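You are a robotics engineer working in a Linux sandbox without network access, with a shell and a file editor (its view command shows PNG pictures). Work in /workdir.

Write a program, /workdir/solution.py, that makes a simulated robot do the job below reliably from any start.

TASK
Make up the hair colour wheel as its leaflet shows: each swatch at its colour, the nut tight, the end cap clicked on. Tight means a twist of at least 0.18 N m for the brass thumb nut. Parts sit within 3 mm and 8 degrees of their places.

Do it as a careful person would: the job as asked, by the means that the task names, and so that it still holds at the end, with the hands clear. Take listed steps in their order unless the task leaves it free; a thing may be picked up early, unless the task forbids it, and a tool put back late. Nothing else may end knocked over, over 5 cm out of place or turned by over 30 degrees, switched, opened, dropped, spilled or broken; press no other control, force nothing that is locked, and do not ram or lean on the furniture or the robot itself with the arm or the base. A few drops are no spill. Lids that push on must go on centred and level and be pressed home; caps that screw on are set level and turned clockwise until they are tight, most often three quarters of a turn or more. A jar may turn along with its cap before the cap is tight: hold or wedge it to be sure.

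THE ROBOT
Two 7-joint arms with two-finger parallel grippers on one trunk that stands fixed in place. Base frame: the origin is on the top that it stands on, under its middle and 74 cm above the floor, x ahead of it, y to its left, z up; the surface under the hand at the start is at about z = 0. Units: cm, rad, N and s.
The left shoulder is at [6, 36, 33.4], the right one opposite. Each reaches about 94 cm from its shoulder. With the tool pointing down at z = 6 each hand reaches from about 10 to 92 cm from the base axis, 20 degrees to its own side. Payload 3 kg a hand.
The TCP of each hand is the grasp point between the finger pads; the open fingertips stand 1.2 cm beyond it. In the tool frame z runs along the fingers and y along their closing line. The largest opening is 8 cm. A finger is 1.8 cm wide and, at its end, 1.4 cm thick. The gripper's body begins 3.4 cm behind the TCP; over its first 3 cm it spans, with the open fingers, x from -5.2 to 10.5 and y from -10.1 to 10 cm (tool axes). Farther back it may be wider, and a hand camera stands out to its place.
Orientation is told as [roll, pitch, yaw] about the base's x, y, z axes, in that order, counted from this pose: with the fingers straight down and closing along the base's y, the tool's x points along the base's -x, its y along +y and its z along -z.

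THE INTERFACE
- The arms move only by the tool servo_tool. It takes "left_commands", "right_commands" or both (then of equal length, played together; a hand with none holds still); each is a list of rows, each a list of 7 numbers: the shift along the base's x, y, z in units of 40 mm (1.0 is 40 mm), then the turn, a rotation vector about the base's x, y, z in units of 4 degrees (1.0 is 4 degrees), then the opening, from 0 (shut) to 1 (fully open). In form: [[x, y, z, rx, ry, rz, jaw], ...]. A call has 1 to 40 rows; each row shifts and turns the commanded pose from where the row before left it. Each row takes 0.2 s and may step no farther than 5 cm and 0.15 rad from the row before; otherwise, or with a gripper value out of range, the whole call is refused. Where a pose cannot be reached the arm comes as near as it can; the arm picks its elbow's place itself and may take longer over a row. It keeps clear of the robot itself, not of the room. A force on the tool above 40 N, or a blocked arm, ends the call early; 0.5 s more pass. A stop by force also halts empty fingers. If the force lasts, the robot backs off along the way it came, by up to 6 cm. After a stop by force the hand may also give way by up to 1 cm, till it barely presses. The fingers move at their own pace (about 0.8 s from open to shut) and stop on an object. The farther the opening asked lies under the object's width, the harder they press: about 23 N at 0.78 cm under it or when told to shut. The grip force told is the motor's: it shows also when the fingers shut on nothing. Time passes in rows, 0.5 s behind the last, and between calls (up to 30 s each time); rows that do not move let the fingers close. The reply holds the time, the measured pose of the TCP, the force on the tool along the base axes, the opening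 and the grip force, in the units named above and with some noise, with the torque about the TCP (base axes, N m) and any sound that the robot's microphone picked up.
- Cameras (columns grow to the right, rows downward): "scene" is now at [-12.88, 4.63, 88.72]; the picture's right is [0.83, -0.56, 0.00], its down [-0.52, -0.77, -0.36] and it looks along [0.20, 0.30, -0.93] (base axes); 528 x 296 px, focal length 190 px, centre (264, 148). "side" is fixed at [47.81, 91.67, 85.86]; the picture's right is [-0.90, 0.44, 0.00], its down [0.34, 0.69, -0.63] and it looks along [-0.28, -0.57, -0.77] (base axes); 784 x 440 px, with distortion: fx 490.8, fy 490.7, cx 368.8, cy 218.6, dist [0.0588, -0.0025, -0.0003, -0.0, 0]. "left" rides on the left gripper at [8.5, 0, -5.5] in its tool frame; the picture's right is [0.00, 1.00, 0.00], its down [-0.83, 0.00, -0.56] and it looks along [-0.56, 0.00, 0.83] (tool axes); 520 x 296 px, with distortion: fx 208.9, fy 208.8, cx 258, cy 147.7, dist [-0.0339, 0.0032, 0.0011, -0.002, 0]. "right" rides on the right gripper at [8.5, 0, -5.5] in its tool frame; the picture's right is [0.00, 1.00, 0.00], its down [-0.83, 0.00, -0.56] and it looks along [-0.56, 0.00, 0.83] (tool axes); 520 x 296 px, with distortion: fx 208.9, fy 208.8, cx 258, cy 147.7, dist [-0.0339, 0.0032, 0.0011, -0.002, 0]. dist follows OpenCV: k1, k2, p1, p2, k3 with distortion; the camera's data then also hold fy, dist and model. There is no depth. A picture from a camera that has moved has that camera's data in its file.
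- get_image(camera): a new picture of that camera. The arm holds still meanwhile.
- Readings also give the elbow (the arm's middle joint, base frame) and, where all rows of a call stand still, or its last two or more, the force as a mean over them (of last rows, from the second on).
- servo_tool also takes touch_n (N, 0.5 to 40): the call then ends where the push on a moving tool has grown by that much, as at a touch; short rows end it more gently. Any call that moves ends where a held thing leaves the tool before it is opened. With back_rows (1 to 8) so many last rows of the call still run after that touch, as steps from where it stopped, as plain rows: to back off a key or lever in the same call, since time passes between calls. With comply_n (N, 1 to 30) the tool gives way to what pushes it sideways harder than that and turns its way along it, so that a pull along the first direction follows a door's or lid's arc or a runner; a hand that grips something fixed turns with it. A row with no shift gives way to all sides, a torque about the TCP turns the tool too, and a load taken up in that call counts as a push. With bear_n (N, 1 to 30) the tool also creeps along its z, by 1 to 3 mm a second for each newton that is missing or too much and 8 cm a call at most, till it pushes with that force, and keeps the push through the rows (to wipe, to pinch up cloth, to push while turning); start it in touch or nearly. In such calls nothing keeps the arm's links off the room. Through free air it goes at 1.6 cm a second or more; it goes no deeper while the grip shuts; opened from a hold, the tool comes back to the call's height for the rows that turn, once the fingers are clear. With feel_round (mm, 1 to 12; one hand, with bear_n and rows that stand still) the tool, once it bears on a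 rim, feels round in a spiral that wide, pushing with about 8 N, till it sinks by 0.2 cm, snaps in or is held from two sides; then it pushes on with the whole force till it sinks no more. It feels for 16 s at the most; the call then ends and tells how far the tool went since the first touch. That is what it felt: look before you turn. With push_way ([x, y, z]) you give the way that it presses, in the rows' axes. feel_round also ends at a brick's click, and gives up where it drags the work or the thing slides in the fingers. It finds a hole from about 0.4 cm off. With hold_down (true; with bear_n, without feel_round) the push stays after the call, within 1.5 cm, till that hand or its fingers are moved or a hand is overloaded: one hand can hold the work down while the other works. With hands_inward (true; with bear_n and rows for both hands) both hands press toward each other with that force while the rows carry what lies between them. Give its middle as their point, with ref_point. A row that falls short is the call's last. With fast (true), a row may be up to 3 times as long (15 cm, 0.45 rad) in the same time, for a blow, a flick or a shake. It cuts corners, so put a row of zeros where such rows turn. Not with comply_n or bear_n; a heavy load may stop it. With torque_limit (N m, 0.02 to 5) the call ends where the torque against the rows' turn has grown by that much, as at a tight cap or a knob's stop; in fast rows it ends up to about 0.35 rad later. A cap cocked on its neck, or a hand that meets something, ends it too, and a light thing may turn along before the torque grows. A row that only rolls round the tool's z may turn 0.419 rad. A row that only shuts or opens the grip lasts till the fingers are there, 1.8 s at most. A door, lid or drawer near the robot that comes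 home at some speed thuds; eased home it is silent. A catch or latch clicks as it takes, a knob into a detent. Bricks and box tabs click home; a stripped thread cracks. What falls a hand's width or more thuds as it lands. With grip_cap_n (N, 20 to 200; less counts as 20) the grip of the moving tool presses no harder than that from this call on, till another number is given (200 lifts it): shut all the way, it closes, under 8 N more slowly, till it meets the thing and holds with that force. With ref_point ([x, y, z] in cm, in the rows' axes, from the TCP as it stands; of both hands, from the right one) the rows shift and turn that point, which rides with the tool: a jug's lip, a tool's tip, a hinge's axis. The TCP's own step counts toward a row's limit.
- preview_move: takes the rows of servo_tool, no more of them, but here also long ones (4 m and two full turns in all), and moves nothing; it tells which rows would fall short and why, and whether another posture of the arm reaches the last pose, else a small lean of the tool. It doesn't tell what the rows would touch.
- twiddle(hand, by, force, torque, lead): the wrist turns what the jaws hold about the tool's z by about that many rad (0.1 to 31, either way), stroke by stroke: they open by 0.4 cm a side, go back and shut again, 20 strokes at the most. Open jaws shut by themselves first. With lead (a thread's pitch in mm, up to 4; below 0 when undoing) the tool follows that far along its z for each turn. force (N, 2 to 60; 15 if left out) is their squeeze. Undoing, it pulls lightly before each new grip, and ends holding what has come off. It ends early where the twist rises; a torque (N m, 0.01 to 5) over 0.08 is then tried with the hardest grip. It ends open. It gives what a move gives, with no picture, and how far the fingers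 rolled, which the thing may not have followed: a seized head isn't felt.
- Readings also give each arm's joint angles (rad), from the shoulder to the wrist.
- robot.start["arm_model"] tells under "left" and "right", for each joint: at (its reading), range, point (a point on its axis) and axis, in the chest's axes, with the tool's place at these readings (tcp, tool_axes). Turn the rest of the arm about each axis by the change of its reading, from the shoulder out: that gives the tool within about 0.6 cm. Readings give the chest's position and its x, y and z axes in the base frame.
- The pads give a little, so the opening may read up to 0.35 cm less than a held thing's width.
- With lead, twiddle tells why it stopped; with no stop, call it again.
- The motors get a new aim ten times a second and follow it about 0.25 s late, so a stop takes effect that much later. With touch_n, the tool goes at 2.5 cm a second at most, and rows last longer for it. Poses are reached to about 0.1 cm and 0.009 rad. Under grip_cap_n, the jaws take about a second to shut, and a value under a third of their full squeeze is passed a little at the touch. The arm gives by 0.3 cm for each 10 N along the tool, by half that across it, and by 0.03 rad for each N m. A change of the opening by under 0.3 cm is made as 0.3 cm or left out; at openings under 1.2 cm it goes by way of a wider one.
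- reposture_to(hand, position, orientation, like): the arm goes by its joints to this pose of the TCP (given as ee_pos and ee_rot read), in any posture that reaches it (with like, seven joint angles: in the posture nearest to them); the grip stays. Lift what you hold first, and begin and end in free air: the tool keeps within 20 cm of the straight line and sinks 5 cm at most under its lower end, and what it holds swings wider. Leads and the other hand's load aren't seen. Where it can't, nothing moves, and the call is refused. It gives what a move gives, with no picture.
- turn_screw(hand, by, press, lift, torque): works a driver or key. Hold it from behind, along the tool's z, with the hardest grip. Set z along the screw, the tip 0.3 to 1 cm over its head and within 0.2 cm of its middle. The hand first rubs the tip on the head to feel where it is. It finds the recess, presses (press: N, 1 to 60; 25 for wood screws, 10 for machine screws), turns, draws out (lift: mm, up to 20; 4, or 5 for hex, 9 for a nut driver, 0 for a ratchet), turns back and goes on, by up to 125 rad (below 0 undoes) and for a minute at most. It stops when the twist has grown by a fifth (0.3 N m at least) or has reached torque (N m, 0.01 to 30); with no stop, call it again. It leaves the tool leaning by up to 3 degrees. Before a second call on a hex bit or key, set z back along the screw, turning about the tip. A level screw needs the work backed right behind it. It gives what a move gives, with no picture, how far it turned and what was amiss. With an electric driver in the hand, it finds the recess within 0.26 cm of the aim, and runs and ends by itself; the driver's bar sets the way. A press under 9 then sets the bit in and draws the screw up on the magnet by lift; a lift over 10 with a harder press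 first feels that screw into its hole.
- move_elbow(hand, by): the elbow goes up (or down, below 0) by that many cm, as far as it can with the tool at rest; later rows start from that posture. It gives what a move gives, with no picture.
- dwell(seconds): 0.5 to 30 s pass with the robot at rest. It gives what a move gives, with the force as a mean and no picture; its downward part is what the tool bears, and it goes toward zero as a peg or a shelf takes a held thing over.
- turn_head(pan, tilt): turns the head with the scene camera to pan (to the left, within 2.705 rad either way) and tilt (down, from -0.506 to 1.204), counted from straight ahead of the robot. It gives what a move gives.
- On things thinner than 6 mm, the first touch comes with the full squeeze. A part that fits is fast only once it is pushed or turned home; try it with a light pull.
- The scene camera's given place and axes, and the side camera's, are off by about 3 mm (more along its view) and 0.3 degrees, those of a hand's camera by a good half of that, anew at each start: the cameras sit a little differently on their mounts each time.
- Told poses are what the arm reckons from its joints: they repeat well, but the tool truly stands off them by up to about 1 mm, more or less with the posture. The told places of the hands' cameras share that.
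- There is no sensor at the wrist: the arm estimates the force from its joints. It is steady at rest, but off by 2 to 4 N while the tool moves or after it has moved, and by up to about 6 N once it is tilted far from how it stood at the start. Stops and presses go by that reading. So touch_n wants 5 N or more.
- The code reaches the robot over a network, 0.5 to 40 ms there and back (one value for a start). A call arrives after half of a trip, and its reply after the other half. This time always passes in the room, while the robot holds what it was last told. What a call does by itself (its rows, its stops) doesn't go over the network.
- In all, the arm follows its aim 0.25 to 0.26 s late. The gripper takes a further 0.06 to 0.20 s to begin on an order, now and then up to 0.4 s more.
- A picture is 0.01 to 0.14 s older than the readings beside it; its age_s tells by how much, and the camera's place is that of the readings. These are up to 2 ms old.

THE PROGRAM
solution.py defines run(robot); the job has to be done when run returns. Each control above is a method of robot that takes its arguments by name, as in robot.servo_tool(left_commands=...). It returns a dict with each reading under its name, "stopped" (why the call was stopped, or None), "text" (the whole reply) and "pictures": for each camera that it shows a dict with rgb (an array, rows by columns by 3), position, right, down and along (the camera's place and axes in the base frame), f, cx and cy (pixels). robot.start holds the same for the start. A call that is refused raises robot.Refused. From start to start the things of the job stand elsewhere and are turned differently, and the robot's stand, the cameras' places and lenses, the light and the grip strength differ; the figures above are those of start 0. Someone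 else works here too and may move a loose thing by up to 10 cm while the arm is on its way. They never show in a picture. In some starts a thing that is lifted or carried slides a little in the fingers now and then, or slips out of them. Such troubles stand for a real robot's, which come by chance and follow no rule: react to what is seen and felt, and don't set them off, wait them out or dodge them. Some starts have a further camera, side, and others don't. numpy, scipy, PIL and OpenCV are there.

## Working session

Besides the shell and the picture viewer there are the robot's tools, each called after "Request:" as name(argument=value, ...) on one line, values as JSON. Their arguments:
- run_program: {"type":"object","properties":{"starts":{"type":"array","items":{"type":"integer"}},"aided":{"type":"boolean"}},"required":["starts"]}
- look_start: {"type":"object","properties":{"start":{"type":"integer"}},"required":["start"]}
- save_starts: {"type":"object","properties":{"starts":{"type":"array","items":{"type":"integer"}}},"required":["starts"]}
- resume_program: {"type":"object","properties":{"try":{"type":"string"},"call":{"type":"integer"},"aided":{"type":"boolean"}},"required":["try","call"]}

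Start 0 reads:
t: 0.0
left_ee_pos: [6.84, 77.99, 26.11]
left_ee_rot: [0.0, 0.0, 0.0]
left_force: [0.0, 0.0, 0.0]
left_ft_torque: [0.0, 0.0, 0.0]
left_finger_gap: 8.0
left_gripper_force: 0.2
left_joint angles: [-1.573, -0.288, 0.021, 2.581, 0.009, 0.848, -1.557]
left_elbow: [6.21, 34.89, 66.0]
right_ee_pos: [53.54, 8.3, 29.5]
right_ee_rot: [0.0, 0.0, 0.0]
right_force: [0.0, 0.0, 0.0]
right_ft_torque: [0.0, 0.0, 0.0]
right_finger_gap: 8.0
right_gripper_force: 0.0
right_joint angles: [-0.051, 0.527, 0.962, 1.691, -0.464, 1.171, 1.033]
right_elbow: [26.3, -30.22, 58.29]
chest position: [0.02, -0.01, 33.38]
chest axes: [[1.0, 0.0004, 0.0], [-0.0004, 1.0, 0.0], [0.0, 0.0, 1.0]]
head pan, tilt: [0.977, 1.201]
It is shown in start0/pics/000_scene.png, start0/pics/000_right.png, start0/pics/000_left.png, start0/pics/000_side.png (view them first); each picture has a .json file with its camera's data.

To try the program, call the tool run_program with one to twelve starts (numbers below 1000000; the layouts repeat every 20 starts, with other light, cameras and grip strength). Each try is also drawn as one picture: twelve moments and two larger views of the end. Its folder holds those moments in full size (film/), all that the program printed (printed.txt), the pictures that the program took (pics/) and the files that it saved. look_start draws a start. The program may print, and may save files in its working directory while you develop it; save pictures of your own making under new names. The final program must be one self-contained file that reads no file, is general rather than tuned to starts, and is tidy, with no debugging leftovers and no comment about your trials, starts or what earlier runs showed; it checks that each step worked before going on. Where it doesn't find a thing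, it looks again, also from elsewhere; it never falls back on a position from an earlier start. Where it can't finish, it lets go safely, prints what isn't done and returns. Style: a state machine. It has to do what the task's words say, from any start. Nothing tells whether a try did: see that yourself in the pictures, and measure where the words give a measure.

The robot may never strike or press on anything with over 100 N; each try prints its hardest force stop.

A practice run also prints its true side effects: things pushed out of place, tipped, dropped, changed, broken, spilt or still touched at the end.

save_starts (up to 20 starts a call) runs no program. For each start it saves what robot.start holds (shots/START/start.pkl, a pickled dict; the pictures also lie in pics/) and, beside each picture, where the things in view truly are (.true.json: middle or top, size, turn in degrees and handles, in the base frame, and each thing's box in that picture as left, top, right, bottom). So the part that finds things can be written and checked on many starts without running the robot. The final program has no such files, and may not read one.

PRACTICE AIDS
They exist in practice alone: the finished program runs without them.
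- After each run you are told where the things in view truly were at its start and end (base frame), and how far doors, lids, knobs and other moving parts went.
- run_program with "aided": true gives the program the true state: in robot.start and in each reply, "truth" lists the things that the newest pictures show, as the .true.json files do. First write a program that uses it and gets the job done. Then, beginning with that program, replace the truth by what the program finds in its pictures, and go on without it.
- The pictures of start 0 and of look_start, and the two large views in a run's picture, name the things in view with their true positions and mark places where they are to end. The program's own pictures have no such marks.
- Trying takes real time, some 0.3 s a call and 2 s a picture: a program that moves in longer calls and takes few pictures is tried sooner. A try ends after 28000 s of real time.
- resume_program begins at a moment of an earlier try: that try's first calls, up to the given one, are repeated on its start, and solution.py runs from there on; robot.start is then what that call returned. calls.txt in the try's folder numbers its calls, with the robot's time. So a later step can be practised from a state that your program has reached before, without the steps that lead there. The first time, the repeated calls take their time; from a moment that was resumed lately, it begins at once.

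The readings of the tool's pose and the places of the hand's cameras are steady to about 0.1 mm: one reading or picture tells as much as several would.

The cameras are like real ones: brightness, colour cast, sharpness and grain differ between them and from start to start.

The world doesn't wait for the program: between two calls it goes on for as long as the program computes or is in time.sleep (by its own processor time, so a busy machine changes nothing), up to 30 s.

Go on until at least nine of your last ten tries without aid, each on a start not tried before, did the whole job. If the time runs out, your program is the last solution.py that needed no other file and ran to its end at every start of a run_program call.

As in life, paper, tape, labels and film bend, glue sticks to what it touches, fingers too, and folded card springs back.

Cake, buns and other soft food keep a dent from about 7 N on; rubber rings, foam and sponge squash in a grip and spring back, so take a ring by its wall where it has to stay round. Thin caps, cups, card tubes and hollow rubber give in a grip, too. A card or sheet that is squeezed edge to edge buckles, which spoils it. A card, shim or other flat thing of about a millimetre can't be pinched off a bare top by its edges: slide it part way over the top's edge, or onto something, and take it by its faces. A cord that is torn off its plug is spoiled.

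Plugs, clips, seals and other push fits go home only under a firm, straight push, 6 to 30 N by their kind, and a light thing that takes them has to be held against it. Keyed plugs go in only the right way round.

```bash
cd /workdir; ls -laR . | head -50; for f in start0/pics/*.json; do echo $f; cat $f; echo; done; nproc; free -g
```

```text
.:
total 16
drwxr-xr-x  4 agent agent 4096 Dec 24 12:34 .
drwxr-xr-x 22 root  root  4096 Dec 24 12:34 ..
drwxr-xr-x  2 agent agent 4096 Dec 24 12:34 pics
drwxr-xr-x  3 agent agent 4096 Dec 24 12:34 start0

./pics:
total 8
drwxr-xr-x 2 agent agent 4096 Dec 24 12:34 .
drwxr-xr-x 4 agent agent 4096 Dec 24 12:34 ..

./start0:
total 12
drwxr-xr-x 3 agent agent 4096 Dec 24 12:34 .
drwxr-xr-x 4 agent agent 4096 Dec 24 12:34 ..
drwxr-xr-x 2 agent agent 4096 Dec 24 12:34 pics

./start0/pics:
total 1200
drwxr-xr-x 2 agent agent   4096 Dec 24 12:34 .
drwxr-xr-x 3 agent agent   4096 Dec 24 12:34 ..
-rw-r--r-- 1 agent agent    271 Jan  1  1970 000_left.json
-rw-r--r-- 1 agent agent 228207 Jan  1  1970 000_left.png
-rw-r--r-- 1 agent agent    271 Jan  1  1970 000_right.json
-rw-r--r-- 1 agent agent 195271 Jan  1  1970 000_right.png
-rw-r--r-- 1 agent agent    194 Jan  1  1970 000_scene.json
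-rw-r--r-- 1 agent agent 272196 Jan  1  1970 000_scene.png
-rw-r--r-- 1 agent agent    271 Jan  1  1970 000_side.json
-rw-r--r-- 1 agent agent 501707 Jan  1  1970 000_side.png
start0/pics/000_left.json
{"position": [-1.66, 78.02, 31.46], "right": [0.0001, 1.0, -0.0006], "down": [0.8266, 0.0003, 0.5628], "along": [0.5628, -0.0005, -0.8266], "f": 208.9, "cx": 258.0, "cy": 147.7, "fy": 208.8, "dist": [-0.0339, 0.0032, 0.0011, -0.002, 0], "model": "radial", "age_s": 0.041}
start0/pics/000_right.json
{"position": [45.04, 8.17, 34.97], "right": [0.0006, 1.0, -0.0002], "down": [0.8265, -0.0003, 0.5629], "along": [0.5629, -0.0005, -0.8265], "f": 208.9, "cx": 258.0, "cy": 147.7, "fy": 208.8, "dist": [-0.0339, 0.0032, 0.0011, -0.002, 0], "model": "radial", "age_s": 0.026}
start0/pics/000_scene.json
{"position": [-12.88, 4.63, 88.72], "right": [0.8293, -0.5588, 0.0], "down": [-0.5208, -0.7729, -0.3624], "along": [0.2025, 0.3005, -0.932], "f": 189.6, "cx": 264.0, "cy": 148.0, "age_s": 0.027}
start0/pics/000_side.json
{"position": [47.81, 91.67, 85.86], "right": [-0.8977, 0.4406, 0.0], "down": [0.3406, 0.694, -0.6343], "along": [-0.2794, -0.5694, -0.7731], "f": 490.8, "cx": 368.8, "cy": 218.6, "fy": 490.7, "dist": [0.0588, -0.0025, -0.0003, -0.0, 0], "model": "radial", "age_s": 0.019}
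2
               total        used        free      shared  buff/cache   available
Mem:               3           0           3           0           0           3
Swap:              0           0           0
```

View /workdir/start0/pics/000_scene.png

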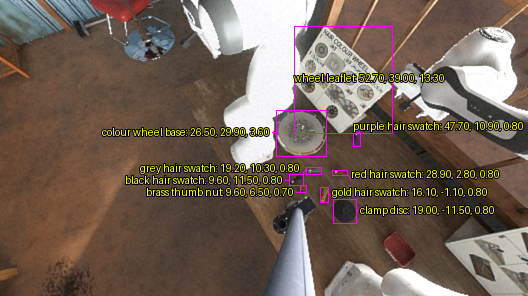

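View /workdir/start0/pics/000_right.png

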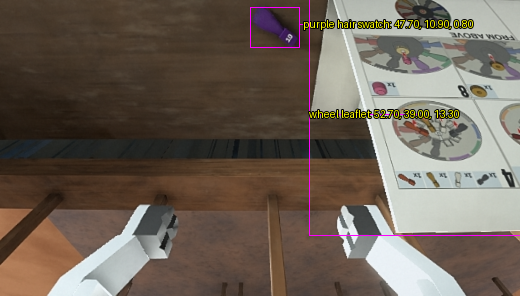

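View /workdir/start0/pics/000_left.png

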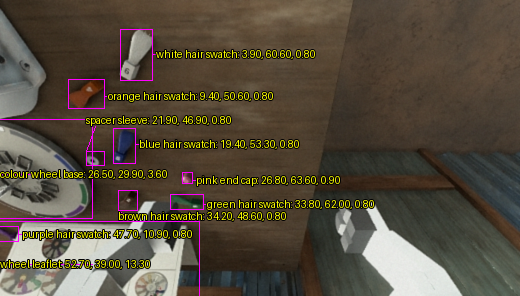

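View /workdir/start0/pics/000_side.png

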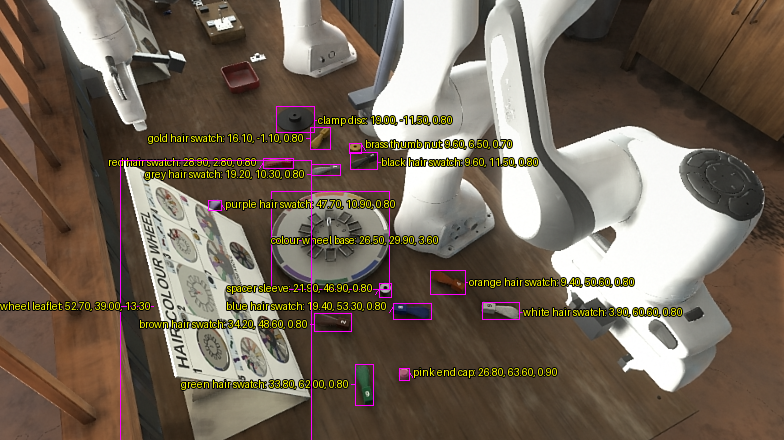

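Request:
save_starts(starts=[0,1,2,3,4,5,6,7,8,9,10,11,12,13,14,15,16,17,18,19])

```text
shots/0: start.pkl, pics/000_scene.true.json, pics/000_right.true.json, pics/000_left.true.json, pics/000_side.true.json
shots/1: start.pkl, pics/000_scene.true.json, pics/000_right.true.json, pics/000_left.true.json, pics/000_side.true.json
shots/2: start.pkl, pics/000_scene.true.json, pics/000_right.true.json, pics/000_left.true.json, pics/000_side.true.json
shots/3: start.pkl, pics/000_scene.true.json, pics/000_right.true.json, pics/000_left.true.json, pics/000_side.true.json
shots/4: start.pkl, pics/000_scene.true.json, pics/000_right.true.json, pics/000_left.true.json, pics/000_side.true.json
shots/5: start.pkl, pics/000_scene.true.json, pics/000_right.true.json, pics/000_left.true.json, pics/000_side.true.json
shots/6: start.pkl, pics/000_scene.true.json, pics/000_right.true.json, pics/000_left.true.json, pics/000_side.true.json
shots/7: start.pkl, pics/000_scene.true.json, pics/000_right.true.json, pics/000_left.true.json, pics/000_side.true.json
shots/8: start.pkl, pics/000_scene.true.json, pics/000_right.true.json, pics/000_left.true.json, pics/000_side.true.json
shots/9: start.pkl, pics/000_scene.true.json, pics/000_right.true.json, pics/000_left.true.json, pics/000_side.true.json
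shots/10: start.pkl, pics/000_scene.true.json, pics/000_right.true.json, pics/000_left.true.json, pics/000_side.true.json
shots/11: start.pkl, pics/000_scene.true.json, pics/000_right.true.json, pics/000_left.true.json, pics/000_side.true.json
shots/12: start.pkl, pics/000_scene.true.json, pics/000_right.true.json, pics/000_left.true.json, pics/000_side.true.json
shots/13: start.pkl, pics/000_scene.true.json, pics/000_right.true.json, pics/000_left.true.json, pics/000_side.true.json
shots/14: start.pkl, pics/000_scene.true.json, pics/000_right.true.json, pics/000_left.true.json, pics/000_side.true.json
shots/15: start.pkl, pics/000_scene.true.json, pics/000_right.true.json, pics/000_left.true.json, pics/000_side.true.json
shots/16: start.pkl, pics/000_scene.true.json, pics/000_right.true.json, pics/000_left.true.json, pics/000_side.true.json
shots/17: start.pkl, pics/000_scene.true.json, pics/000_right.true.json, pics/000_left.true.json, pics/000_side.true.json
shots/18: start.pkl, pics/000_scene.true.json, pics/000_right.true.json, pics/000_left.true.json, pics/000_side.true.json
shots/19: start.pkl, pics/000_scene.true.json, pics/000_right.true.json, pics/000_left.true.json, pics/000_side.true.json
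```

Request:
look_start(start=1)

```text
t: 0.0
left_ee_pos: [6.85, 78.01, 29.18]
left_ee_rot: [0.0, 0.0, 0.0]
left_force: [0.0, 0.0, 0.0]
left_ft_torque: [0.0, 0.0, 0.0]
left_finger_gap: 8.0
left_gripper_force: 0.0
left_joint angles: [-1.388, -0.34, -0.159, 2.539, -0.065, 0.939, -1.499]
left_elbow: [4.2, 33.4, 65.89]
right_ee_pos: [54.52, 6.6, 25.66]
right_ee_rot: [0.0, 0.0, 0.0]
right_force: [0.0, 0.0, 0.0]
right_ft_torque: [0.0, 0.0, 0.0]
right_finger_gap: 8.0
right_gripper_force: 0.1
right_joint angles: [0.649, 0.363, 0.079, 1.775, -0.033, 1.005, 0.742]
right_elbow: [20.7, -23.99, 60.0]
chest position: [0.01, 0.01, 33.39]
chest axes: [[1.0, 0.0004, 0.0], [-0.0004, 1.0, 0.0], [0.0, 0.0, 1.0]]
pictures: runs/002_start1/pics/000_scene.png, runs/002_start1/pics/000_right.png, runs/002_start1/pics/000_left.png, runs/002_start1/pics/000_side.png
```

```bash
cd /workdir; ls shots/0 shots/0/pics; cat shots/0/pics/000_side.true.json; echo; python3 -c "
import pickle
d=pickle.load(open('shots/0/start.pkl','rb'))
for k,v in d.items():
    if k=='pictures':
        for c,p in v.items(): print(c,{a:(b.shape if a=='rgb' else b) for a,b in p.items()})
    else: print(k,v)
"; python3 -V; pip list 2>/dev/null
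```

```text
shots/0:
pics
start.pkl

shots/0/pics:
000_left.json
000_left.png
000_left.true.json
000_right.json
000_right.png
000_right.true.json
000_scene.json
000_scene.png
000_scene.true.json
000_side.json
000_side.png
000_side.true.json
{"time_s": 0.0, "things": [{"name": "colour wheel base", "centre": [26.5, 29.9, 3.6], "size": [25.6, 25.6, 7.2], "yaw": -94.0, "tilt": 0, "foot_top_z": [0.0, 7.2], "box": [271, 191, 389, 289]}, {"name": "black hair swatch", "centre": [9.6, 11.5, 0.8], "size": [2.5, 6.8, 1.6], "yaw": -90.0, "tilt": 1, "foot_top_z": [0.0, 1.6], "box": [350, 152, 377, 169]}, {"name": "brown hair swatch", "centre": [34.2, 48.6, 0.8], "size": [2.5, 6.8, 1.6], "yaw": -131.0, "tilt": 1, "foot_top_z": [0.0, 1.6], "box": [314, 313, 351, 331]}, {"name": "red hair swatch", "centre": [28.9, 2.8, 0.8], "size": [2.5, 6.8, 1.6], "yaw": -122.0, "tilt": 1, "foot_top_z": [0.0, 1.6], "box": [263, 158, 293, 168]}, {"name": "orange hair swatch", "centre": [9.4, 50.6, 0.8], "size": [2.5, 6.8, 1.6], "yaw": -151.0, "tilt": 1, "foot_top_z": [0.0, 1.6], "box": [430, 270, 465, 294]}, {"name": "gold hair swatch", "centre": [16.1, -1.1, 0.8], "size": [2.5, 6.8, 1.6], "yaw": -58.0, "tilt": 1, "foot_top_z": [0.0, 1.6], "box": [310, 127, 330, 149]}, {"name": "white hair swatch", "centre": [3.9, 60.6, 0.8], "size": [2.5, 6.8, 1.6], "yaw": 54.0, "tilt": 1, "foot_top_z": [0.0, 1.6], "box": [482, 302, 519, 319]}, {"name": "grey hair swatch", "centre": [19.2, 10.3, 0.8], "size": [2.5, 6.8, 1.6], "yaw": -112.0, "tilt": 1, "foot_top_z": [0.0, 1.6], "box": [311, 164, 340, 175]}, {"name": "blue hair swatch", "centre": [19.4, 53.3, 0.8], "size": [2.5, 6.8, 1.6], "yaw": 58.0, "tilt": 1, "foot_top_z": [0.0, 1.6], "box": [393, 303, 431, 319]}, {"name": "green hair swatch", "centre": [33.8, 62.0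, 0.8], "size": [2.5, 6.8, 1.6], "yaw": 167.0, "tilt": 1, "foot_top_z": [0.0, 1.6], "box": [355, 364, 373, 405]}, {"name": "purple hair swatch", "centre": [47.7, 10.9, 0.8], "size": [2.5, 6.8, 1.6], "yaw": 147.0, "tilt": 1, "foot_top_z": [0.0, 1.6], "box": [208, 200, 221, 210]}, {"name": "spacer sleeve", "centre": [21.9, 46.9, 0.8], "size": [2.2, 2.2, 1.6], "yaw": -6.0, "tilt": 0, "foot_top_z": [0.0, 1.6], "box": [379, 283, 391, 297]}, {"name": "clamp disc", "centre": [19.0, -11.5, 0.8], "size": [10.0, 10.0, 1.6], "yaw": 94.0, "tilt": 0, "foot_top_z": [0.0, 1.6], "box": [276, 106, 314, 132]}, {"name": "brass thumb nut", "centre": [9.6, 6.5, 0.7], "size": [2.8, 2.8, 1.4], "yaw": -59.0, "tilt": 0, "foot_top_z": [0.0, 1.4], "box": [349, 143, 361, 153]}, {"name": "pink end cap", "centre": [26.8, 63.6, 0.9], "size": [1.7, 1.7, 1.7], "yaw": 42.0, "tilt": 0, "foot_top_z": [0.0, 1.7], "box": [399, 368, 409, 380]}, {"name": "wheel leaflet", "centre": [52.7, 39.0, 13.3], "size": [42.0, 19.3, 26.5], "yaw": -90.0, "tilt": 0, "foot_top_z": [0.0, 26.5], "box": [120, 160, 311, 451]}]}
stopped None
text t: 0.0
left_ee_pos: [6.84, 77.99, 26.11]
left_ee_rot: [0.0, 0.0, 0.0]
left_force: [0.0, 0.0, 0.0]
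left_ft_torque: [0.0, 0.0, 0.0]
left_finger_gap: 8.0
left_gripper_force: 0.2
left_joint angles: [-1.573, -0.288, 0.021, 2.581, 0.009, 0.848, -1.557]
left_elbow: [6.21, 34.89, 66.0]
right_ee_pos: [53.54, 8.3, 29.5]
right_ee_rot: [0.0, 0.0, 0.0]
right_force: [0.0, 0.0, 0.0]
right_ft_torque: [0.0, 0.0, 0.0]
right_finger_gap: 8.0
right_gripper_force: 0.0
right_joint angles: [-0.051, 0.527, 0.962, 1.691, -0.464, 1.171, 1.033]
right_elbow: [26.3, -30.22, 58.29]
chest position: [0.02, -0.01, 33.38]
chest axes: [[1.0, 0.0004, 0.0], [-0.0004, 1.0, 0.0], [0.0, 0.0, 1.0]]
head pan, tilt: [0.977, 1.201]
t 0.0
left_ee_pos [6.84, 77.99, 26.11]
left_ee_rot [0.0, 0.0, 0.0]
left_force [0.0, 0.0, 0.0]
left_ft_torque [0.0, 0.0, 0.0]
left_finger_gap 8.0
left_gripper_force 0.2
left_joint angles [-1.573, -0.288, 0.021, 2.581, 0.009, 0.848, -1.557]
left_elbow [6.21, 34.89, 66.0]
right_ee_pos [53.54, 8.3, 29.5]
right_ee_rot [0.0, 0.0, 0.0]
right_force [0.0, 0.0, 0.0]
right_ft_torque [0.0, 0.0, 0.0]
right_finger_gap 8.0
right_gripper_force 0.0
right_joint angles [-0.051, 0.527, 0.962, 1.691, -0.464, 1.171, 1.033]
right_elbow [26.3, -30.22, 58.29]
chest position [0.02, -0.01, 33.38]
chest axes [[1.0, 0.0004, 0.0], [-0.0004, 1.0, 0.0], [0.0, 0.0, 1.0]]
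head pan, tilt [0.977, 1.201]
scene {'position': array([-12.88,   4.63,  88.72]), 'right': array([ 0.8293, -0.5588,  0.    ]), 'down': array([-0.5208, -0.7729, -0.3624]), 'along': array([ 0.2025,  0.3005, -0.932 ]), 'f': 189.6, 'cx': 264.0, 'cy': 148.0, 'age_s': 0.027, 'rgb': (296, 528, 3)}
right {'position': array([45.04,  8.17, 34.97]), 'right': array([ 6.e-04,  1.e+00, -2.e-04]), 'down': array([ 8.265e-01, -3.000e-04,  5.629e-01]), 'along': array([ 5.629e-01, -5.000e-04, -8.265e-01]), 'f': 208.9, 'cx': 258.0, 'cy': 147.7, 'fy': 208.8, 'dist': array([-0.0339,  0.0032,  0.0011, -0.002 ,  0.    ]), 'model': 'radial', 'age_s': 0.026, 'rgb': (296, 520, 3)}
left {'position': array([-1.66, 78.02, 31.46]), 'right': array([ 1.e-04,  1.e+00, -6.e-04]), 'down': array([8.266e-01, 3.000e-04, 5.628e-01]), 'along': array([ 5.628e-01, -5.000e-04, -8.266e-01]), 'f': 208.9, 'cx': 258.0, 'cy': 147.7, 'fy': 208.8, 'dist': array([-0.0339,  0.0032,  0.0011, -0.002 ,  0.    ]), 'model': 'radial', 'age_s': 0.041, 'rgb': (296, 520, 3)}
side {'position': array([47.81, 91.67, 85.86]), 'right': array([-0.8977,  0.4406,  0.    ]), 'down': array([ 0.3406,  0.694 , -0.6343]), 'along': array([-0.2794, -0.5694, -0.7731]), 'f': 490.8, 'cx': 368.8, 'cy': 218.6, 'fy': 490.7, 'dist': array([ 0.0588, -0.0025, -0.0003, -0.    ,  0.    ]), 'model': 'radial', 'age_s': 0.019, 'rgb': (440, 784, 3)}
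arm_model {'left': {'at': [-1.57167, -0.28815, 0.02147, 2.58152, 0.00803, 0.84806, -1.55631], 'range': [[-2.86234, 2.86234], [-1.72788, 1.72788], [-2.86234, 2.86234], [0.10472, 3.03687], [-2.86234, 2.86234], [-0.57596, 3.12414], [-3.64774, 2.07694]], 'point': [[6.0, 36.0, 0.0], [6.0, 36.0, 0.0], [6.01, 27.02, 30.3], [6.18, 34.93, 32.64], [6.73, 69.18, 13.44], [6.73, 69.18, 13.44], [6.86, 77.98, 2.74]], 'axis': [[0.0, 0.0, -1.0], [-1.0, -0.0009, 0.0], [-0.0003, 0.2842, -0.9588], [-0.9998, 0.0196, 0.0061], [-0.0107, -0.75, 0.6613], [-0.9999, 0.0143, 0.0001], [0.0001, -0.0001, 1.0]], 'slides': [False, False, False, False, False, False, False], 'tcp': [6.86, 77.98, -7.26], 'tool_axes': [[-1.0, -0.0002, 0.0001], [-0.0002, 1.0, 0.0001], [-0.0001, 0.0001, -1.0]]}, 'right': {'at': [-0.05079, 0.52674, 0.96133, 1.69105, -0.46391, 1.17042, 1.03358], 'range': [[-2.86234, 2.86234], [-1.72788, 1.72788], [-2.86234, 2.86234], [0.10472, 3.03687], [-2.86234, 2.86234], [-0.57596, 3.12414], [-3.64774, 2.07694]], 'point': [[6.0, -36.0, 0.0], [6.0, -36.0, 0.0], [21.87, -36.81, 27.32], [26.29, -30.26, 24.95], [49.04, 0.7, 16.79], [49.04, 0.7, 16.79], [53.55, 8.26, 6.09]], 'axis': [[0.0, 0.0, 1.0], [0.0507, 0.9987, 0.0], [0.5021, -0.0255, 0.8644], [-0.6789, 0.6076, 0.4122], [0.4716, 0.7912, -0.3894], [-0.859, 0.5121, 0.0001], [0.0001, 0.0004, -1.0]], 'slides': [False, False, False, False, False, False, False], 'tcp': [53.55, 8.27, -3.91], 'tool_axes': [[-1.0, 0.0004, -0.0001], [0.0004, 1.0, 0.0004], [0.0001, 0.0004, -1.0]]}}
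Python 3.13.15
```

View /workdir/runs/002_start1/pics/000_side.png

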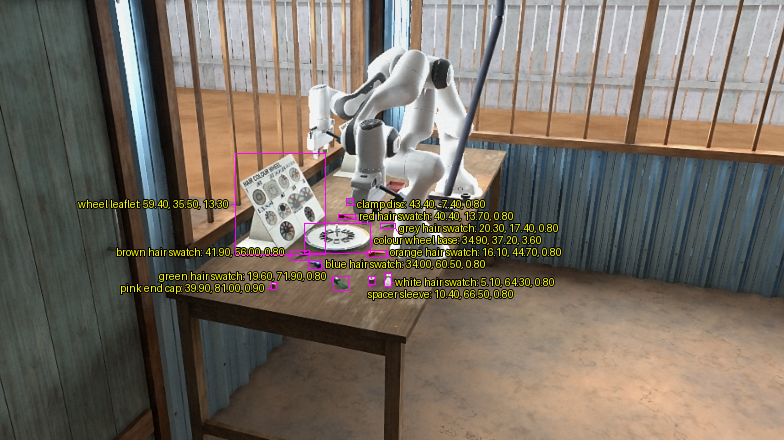

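```bash
cd /workdir; mkdir -p dev; cat > dev/layouts.py <<'E'
import json,glob,pickle,numpy as np,cv2
def truth(s):
    T={}
    for f in glob.glob(f'/workdir/shots/{s}/pics/*.true.json'):
        for t in json.load(open(f))['things']: T[t['name']]=t
    return T
if __name__=='__main__':
  ims=[]
  for s in range(20):
    T=truth(s); d=pickle.load(open(f'shots/{s}/start.pkl','rb'))
    print(s,len(T),'L',d['left_ee_pos'],'R',d['right_ee_pos'],[l for l in d['text'].split('\n') if 'head' in l], d['pictures']['scene']['position'],d['pictures']['scene']['f'],d['pictures']['left']['f'],d['pictures']['left']['rgb'].shape)
    print('   base',T.get('colour wheel base',{}).get('centre'),T.get('colour wheel base',{}).get('yaw'),'leaf',T.get('wheel leaflet',{}).get('centre'),T.get('wheel leaflet',{}).get('yaw'),T.get('wheel leaflet',{}).get('size'))
    im=np.full((260,400,3),255,np.uint8)
    P=lambda x,y:(int(200-y*2.2),int(200-x*2.2))
    for y in(36,-36): cv2.circle(im,P(6,y),15,(0,0,0),1)
    for n,t in T.items():
        c=t['centre'];a=np.radians(t['yaw']);w,h=t['size'][:2]
        pts=np.array([P(c[0]+np.cos(a)*i*w/2-np.sin(a)*j*h/2,c[1]+np.sin(a)*i*w/2+np.cos(a)*j*h/2) for i,j in((1,1),(1,-1),(-1,-1),(-1,1))])
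        col=(0,0,255) if 'swatch' in n else (255,0,0)
        if 'base' in n or 'disc' in n: cv2.circle(im,P(c[0],c[1]),int(w*1.1),col,1)
        else: cv2.polylines(im,[pts],True,col,1)
    cv2.putText(im,f'{s} n={len(T)}',(5,20),0,0.6,(0,0,0))
    cv2.rectangle(im,(0,0),(399,259),(0,0,0))
    ims.append(im)
  cv2.imwrite('dev/layouts.png',np.vstack([np.hstack(ims[i*4:i*4+4]) for i in range(5)]))
E
python3 dev/layouts.py; python3 -c "import scipy,cv2,numpy;print(scipy.__version__,cv2.__version__,numpy.__version__)"
```

```text
0 16 L [6.84, 77.99, 26.11] R [53.54, 8.3, 29.5] ['head pan, tilt: [0.977, 1.201]'] [-12.88   4.63  88.72] 189.6 208.9 (296, 520, 3)
   base [26.5, 29.9, 3.6] -94.0 leaf [52.7, 39.0, 13.3] -90.0 [42.0, 19.3, 26.5]
1 16 L [6.85, 78.01, 29.18] R [54.52, 6.6, 25.66] [] [ 68.27  71.75 103.5 ] 360.5 208.9 (296, 520, 3)
   base [34.9, 37.2, 3.6] -88.0 leaf [59.4, 35.5, 13.3] -90.0 [42.0, 19.3, 26.5]
2 16 L [6.87, 77.98, 33.9] R [48.43, 0.22, 25.34] [] [92.17 65.62 81.28] 406.6 208.9 (296, 520, 3)
   base [25.8, 40.8, 3.6] -95.0 leaf None None None
3 16 L [51.59, 5.33, 33.62] R [56.94, -36.32, 35.42] [] [40.97 63.54 75.75] 315.1 208.9 (296, 520, 3)
   base [27.4, -4.8, 3.6] -93.0 leaf [54.5, -16.6, 13.3] -94.0 [42.0, 19.3, 26.5]
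4 16 L [6.83, 77.94, 25.44] R [55.75, 5.0, 32.52] [] [ 58.1  114.38  65.22] 361.8 208.9 (296, 520, 3)
   base [32.0, 32.8, 3.6] -88.0 leaf [58.7, 33.7, 13.3] -91.0 [42.0, 19.3, 26.5]
5 16 L [38.76, 44.2, 27.05] R [55.2, 9.14, 33.65] [] [ 21.71 118.49  70.37] 315.5 208.9 (296, 520, 3)
   base [28.5, 34.0, 3.6] -94.0 leaf [58.3, 41.1, 13.3] -91.0 [42.0, 19.3, 26.5]
6 16 L [19.23, 75.86, 25.28] R [65.63, 1.15, 26.37] [] [ 43.83 102.32  85.96] 402.6 208.9 (296, 520, 3)
   base [23.3, 18.2, 3.6] -89.0 leaf [52.2, 17.5, 13.3] -85.0 [42.0, 19.3, 26.5]
7 16 L [6.79, 77.93, 35.74] R [60.23, 1.06, 27.48] [] [60.09 89.81 93.6 ] 359.9 208.9 (296, 520, 3)
   base [31.0, 25.5, 3.6] -90.0 leaf [57.5, 21.1, 13.3] -84.0 [42.0, 19.3, 26.5]
8 16 L [56.1, 20.03, 25.09] R [48.24, -26.3, 33.13] [] [18.57 71.08 77.73] 373.7 208.9 (296, 520, 3)
   base [27.0, -7.5, 3.6] -89.0 leaf [59.5, -8.7, 13.3] -90.0 [42.0, 19.3, 26.5]
9 16 L [62.01, -5.38, 25.82] R [47.88, -47.1, 28.82] [] [54.45 56.71 80.79] 406.6 208.9 (296, 520, 3)
   base [31.0, -14.5, 3.6] -90.0 leaf [59.3, -5.5, 13.3] -91.0 [42.0, 19.3, 26.5]
10 16 L [60.66, 9.89, 28.45] R [55.8, -31.09, 31.13] [] [  27.8  -120.56   82.15] 406.6 208.9 (296, 520, 3)
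   base [31.0, -4.5, 3.6] -90.0 leaf [55.5, -3.5, 13.3] -89.0 [42.0, 19.3, 26.5]
11 16 L [6.81, 78.02, 25.43] R [52.85, 6.47, 32.22] [] [ 39.39 106.45  87.53] 348.2 208.9 (296, 520, 3)
   base [31.0, 35.5, 3.6] -90.0 leaf [57.8, 33.5, 13.3] -90.0 [42.0, 19.3, 26.5]
12 16 L [38.06, 45.06, 27.27] R [61.63, 4.35, 28.86] [] [ 12.04 133.79  88.47] 406.6 208.9 (296, 520, 3)
   base [31.0, 25.5, 3.6] -90.0 leaf [58.2, 23.3, 13.3] -91.0 [42.0, 19.3, 26.5]
13 16 L [60.21, 5.47, 28.05] R [38.34, -38.14, 35.13] [] [53.92 57.54 81.49] 337.5 208.9 (296, 520, 3)
   base [34.2, -11.9, 3.6] -93.0 leaf [59.4, -9.5, 13.3] -90.0 [42.0, 19.3, 26.5]
14 16 L [45.2, 49.67, 24.96] R [56.0, 11.21, 25.35] [] [-11.1  100.63  73.6 ] 359.5 208.9 (296, 520, 3)
   base [29.3, 24.7, 3.6] 180.0 leaf [57.3, 29.0, 13.3] -86.0 [42.0, 19.3, 26.5]
15 16 L [49.63, 21.18, 33.78] R [58.9, -27.64, 32.02] [] [ 48.15 107.2   82.5 ] 406.6 208.9 (296, 520, 3)
   base [32.7, 4.5, 3.6] -87.0 leaf [59.7, -6.3, 13.3] -87.0 [42.0, 19.3, 26.5]
16 16 L [65.26, 22.12, 32.55] R [52.6, -27.48, 28.5] [] [17.95 77.06 70.69] 321.2 208.9 (296, 520, 3)
   base [32.0, 0.4, 3.6] -83.0 leaf [59.6, 0.2, 13.3] -91.0 [42.0, 19.3, 26.5]
17 16 L [58.46, -0.33, 25.83] R [6.9, -77.95, 35.79] [] [ 83.96 -69.74  91.38] 389.8 208.9 (296, 520, 3)
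   base [24.9, -14.2, 3.6] -85.0 leaf [58.0, -19.0, 13.3] -94.0 [42.0, 19.3, 26.5]
18 16 L [64.44, 19.11, 26.16] R [48.57, -31.85, 35.25] [] [53.95 67.54 67.25] 358.7 208.9 (296, 520, 3)
   base [30.7, -3.7, 3.6] -88.0 leaf [58.3, -0.1, 13.3] -85.0 [42.0, 19.3, 26.5]
19 16 L [6.84, 77.98, 24.98] R [53.23, 3.33, 26.16] [] [ 57.94 108.23  80.54] 406.6 208.9 (296, 520, 3)
   base [33.1, 35.0, 3.6] -92.0 leaf [59.4, 37.2, 13.3] -91.0 [42.0, 19.3, 26.5]
1.16.1 4.12.0 2.3.5
```

View /workdir/dev/layouts.png

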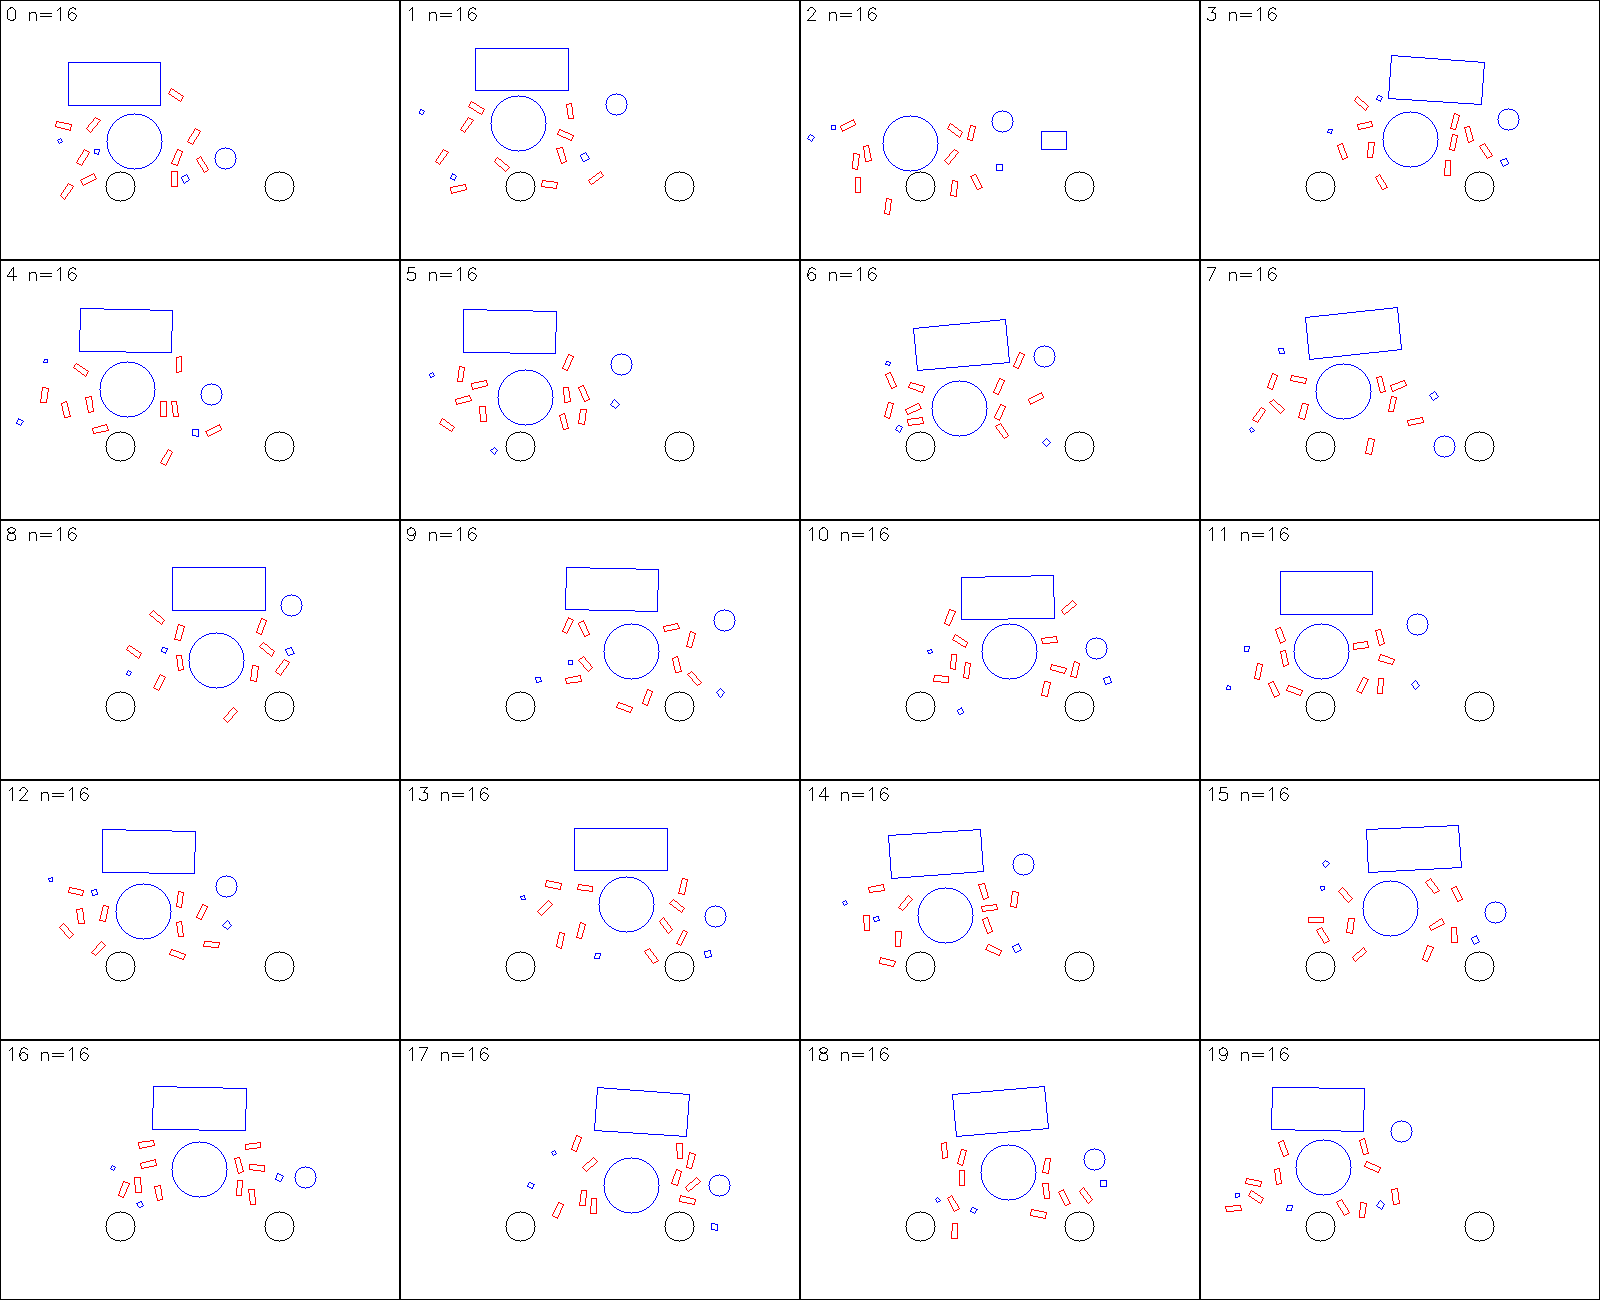

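```bash
cd /workdir; cat > dev/mont.py <<'E'
import pickle,numpy as np,cv2
for cam in ('scene','side','left','right'):
  for part in (0,1):
    ims=[]
    for s in range(part*10,part*10+10):
        d=pickle.load(open(f'shots/{s}/start.pkl','rb'))
        if cam not in d['pictures']: im=np.zeros((300,530,3),np.uint8)
        else:
            im=d['pictures'][cam]['rgb'][:,:,::-1].copy(); sh=im.shape; im=cv2.resize(im,(530,300),interpolation=cv2.INTER_AREA)
            cv2.putText(im,f'{s} {sh}',(5,20),0,0.6,(0,255,255),2)
        ims.append(im)
    ims+= [ims[0]*0]*2
    cv2.imwrite(f'dev/m_{cam}{part}.png',np.vstack([np.hstack(ims[i*3:i*3+3]) for i in range(4)]))
E
python3 dev/mont.py; python3 -c "
import sys; sys.path.insert(0,'dev')
from layouts import truth
for s in range(20):
  T=truth(s); print(s,[ (n) for n in T if n not in truth(0)], [n for n in truth(0) if n not in T], {tuple(t['size']) for n,t in T.items() if 'swatch' in n},{tuple(t['foot_top_z']) for n,t in T.items() if 'swatch' in n}, max(t['tilt'] for t in T.values()))
print(truth(2))
"
```

```text
0 [] [] {(2.5, 6.8, 1.6)} {(0.0, 1.6)} 1
1 [] [] {(2.5, 6.8, 1.6)} {(0.0, 1.6)} 1
2 ['scrap tin'] ['wheel leaflet'] {(2.5, 6.8, 1.6)} {(0.0, 1.6)} 1
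3 [] [] {(2.5, 6.8, 1.6)} {(0.0, 1.6)} 1
4 [] [] {(2.5, 6.8, 1.6)} {(0.0, 1.6)} 1
5 [] [] {(2.5, 6.8, 1.6)} {(0.0, 1.6)} 1
6 [] [] {(2.5, 6.8, 1.6)} {(0.0, 1.6)} 1
7 [] [] {(2.5, 6.8, 1.6)} {(0.0, 1.6)} 1
8 [] [] {(2.5, 6.8, 1.6)} {(0.0, 1.6)} 1
9 [] [] {(2.5, 6.8, 1.6)} {(0.0, 1.6)} 1
10 [] [] {(2.5, 6.8, 1.6)} {(0.0, 1.6)} 1
11 [] [] {(2.5, 6.8, 1.6)} {(0.0, 1.6)} 1
12 [] [] {(2.5, 6.8, 1.6)} {(0.0, 1.6)} 1
13 [] [] {(2.5, 6.8, 1.6)} {(0.0, 1.6)} 1
14 [] [] {(2.5, 6.8, 1.6)} {(0.0, 1.6)} 1
15 [] [] {(2.5, 6.8, 1.6)} {(0.0, 1.6)} 1
16 [] [] {(2.5, 6.8, 1.6)} {(0.0, 1.6)} 1
17 [] [] {(2.5, 6.8, 1.6)} {(0.0, 1.6)} 1
18 [] [] {(2.5, 6.8, 1.6)} {(0.0, 1.6)} 1
19 [] [] {(2.5, 6.8, 1.6)} {(0.0, 1.6)} 1
{'colour wheel base': {'name': 'colour wheel base', 'centre': [25.8, 40.8, 3.6], 'size': [25.6, 25.6, 7.2], 'yaw': -95.0, 'tilt': 0, 'foot_top_z': [0.0, 7.2], 'box': [31, 98, 153, 195]}, 'black hair swatch': {'name': 'black hair swatch', 'centre': [19.7, 22.1, 0.8], 'size': [2.5, 6.8, 1.6], 'yaw': -130.0, 'tilt': 1, 'foot_top_z': [0.0, 1.6], 'box': [-6, 116, 10, 141]}, 'brown hair swatch': {'name': 'brown hair swatch', 'centre': [21.1, 60.4, 0.8], 'size': [2.5, 6.8, 1.6], 'yaw': 99.0, 'tilt': 1, 'foot_top_z': [0.0, 1.6], 'box': [166, 117, 185, 150]}, 'red hair swatch': {'name': 'red hair swatch', 'centre': [30.5, 12.9, 0.8], 'size': [2.5, 6.8, 1.6], 'yaw': -102.0, 'tilt': 1, 'foot_top_z': [0.0, 1.6], 'box': [-14, 156, 8, 178]}, 'orange hair swatch': {'name': 'orange hair swatch', 'centre': [-3.0, 50.9, 0.8], 'size': [2.5, 6.8, 1.6], 'yaw': 81.0, 'tilt': 1, 'foot_top_z': [0.0, 1.6], 'box': [72, -8, 96, 27]}, 'gold hair swatch': {'name': 'gold hair swatch', 'centre': [8.2, 10.7, 0.8], 'size': [2.5, 6.8, 1.6], 'yaw': -62.0, 'tilt': 1, 'foot_top_z': [0.0, 1.6]}, 'white hair swatch':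 {'name': 'white hair swatch', 'centre': [7.0, 64.6, 0.8], 'size': [2.5, 6.8, 1.6], 'yaw': -90.0, 'tilt': 1, 'foot_top_z': [0.0, 1.6], 'box': [172, 44, 193, 86]}, 'grey hair swatch': {'name': 'grey hair swatch', 'centre': [5.2, 20.8, 0.8], 'size': [2.5, 6.8, 1.6], 'yaw': -95.0, 'tilt': 1, 'foot_top_z': [0.0, 1.6]}, 'blue hair swatch': {'name': 'blue hair swatch', 'centre': [17.4, 65.6, 0.8], 'size': [2.5, 6.8, 1.6], 'yaw': -96.0, 'tilt': 1, 'foot_top_z': [0.0, 1.6], 'box': [191, 101, 204, 134]}, 'green hair swatch': {'name': 'green hair swatch', 'centre': [33.9, 69.1, 0.8], 'size': [2.5, 6.8, 1.6], 'yaw': -150.0, 'tilt': 1, 'foot_top_z': [0.0, 1.6], 'box': [210, 171, 235, 185]}, 'purple hair swatch': {'name': 'purple hair swatch', 'centre': [31.6, 20.5, 0.8], 'size': [2.5, 6.8, 1.6], 'yaw': -38.0, 'tilt': 1, 'foot_top_z': [0.0, 1.6], 'box': [8, 162, 46, 179]}, 'spacer sleeve': {'name': 'spacer sleeve', 'centre': [28.3, 85.8, 0.8], 'size': [2.2, 2.2, 1.6], 'yaw': -125.0, 'tilt': 0, 'foot_top_z': [0.0, 1.6], 'box': [286, 156, 297, 167]}, 'clamp disc': {'name': 'clamp disc', 'centre': [35.5, -1.0, 0.8], 'size': [10.0, 10.0, 1.6], 'yaw': 134.0, 'tilt': 0, 'foot_top_z': [0.0, 1.6]}, 'brass thumb nut': {'name': 'brass thumb nut', 'centre': [14.9, 0.2, 0.7], 'size': [2.8, 2.8, 1.4], 'yaw': -178.0, 'tilt': 0, 'foot_top_z': [0.0, 1.4]}, 'pink end cap': {'name': 'pink end cap', 'centre': [33.0, 75.7, 0.9], 'size': [1.7, 1.7, 1.7], 'yaw': -2.0, 'tilt': 0, 'foot_top_z': [0.0, 1.7], 'box': [245, 171, 252, 180]}, 'scrap tin': {'name': 'scrap tin', 'centre': [27.0, -24.5, 1.2], 'size': [11.0, 8.5, 2.4], 'yaw': -90.0, 'tilt': 0, 'foot_top_z': [0.0, 2.4]}}
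```

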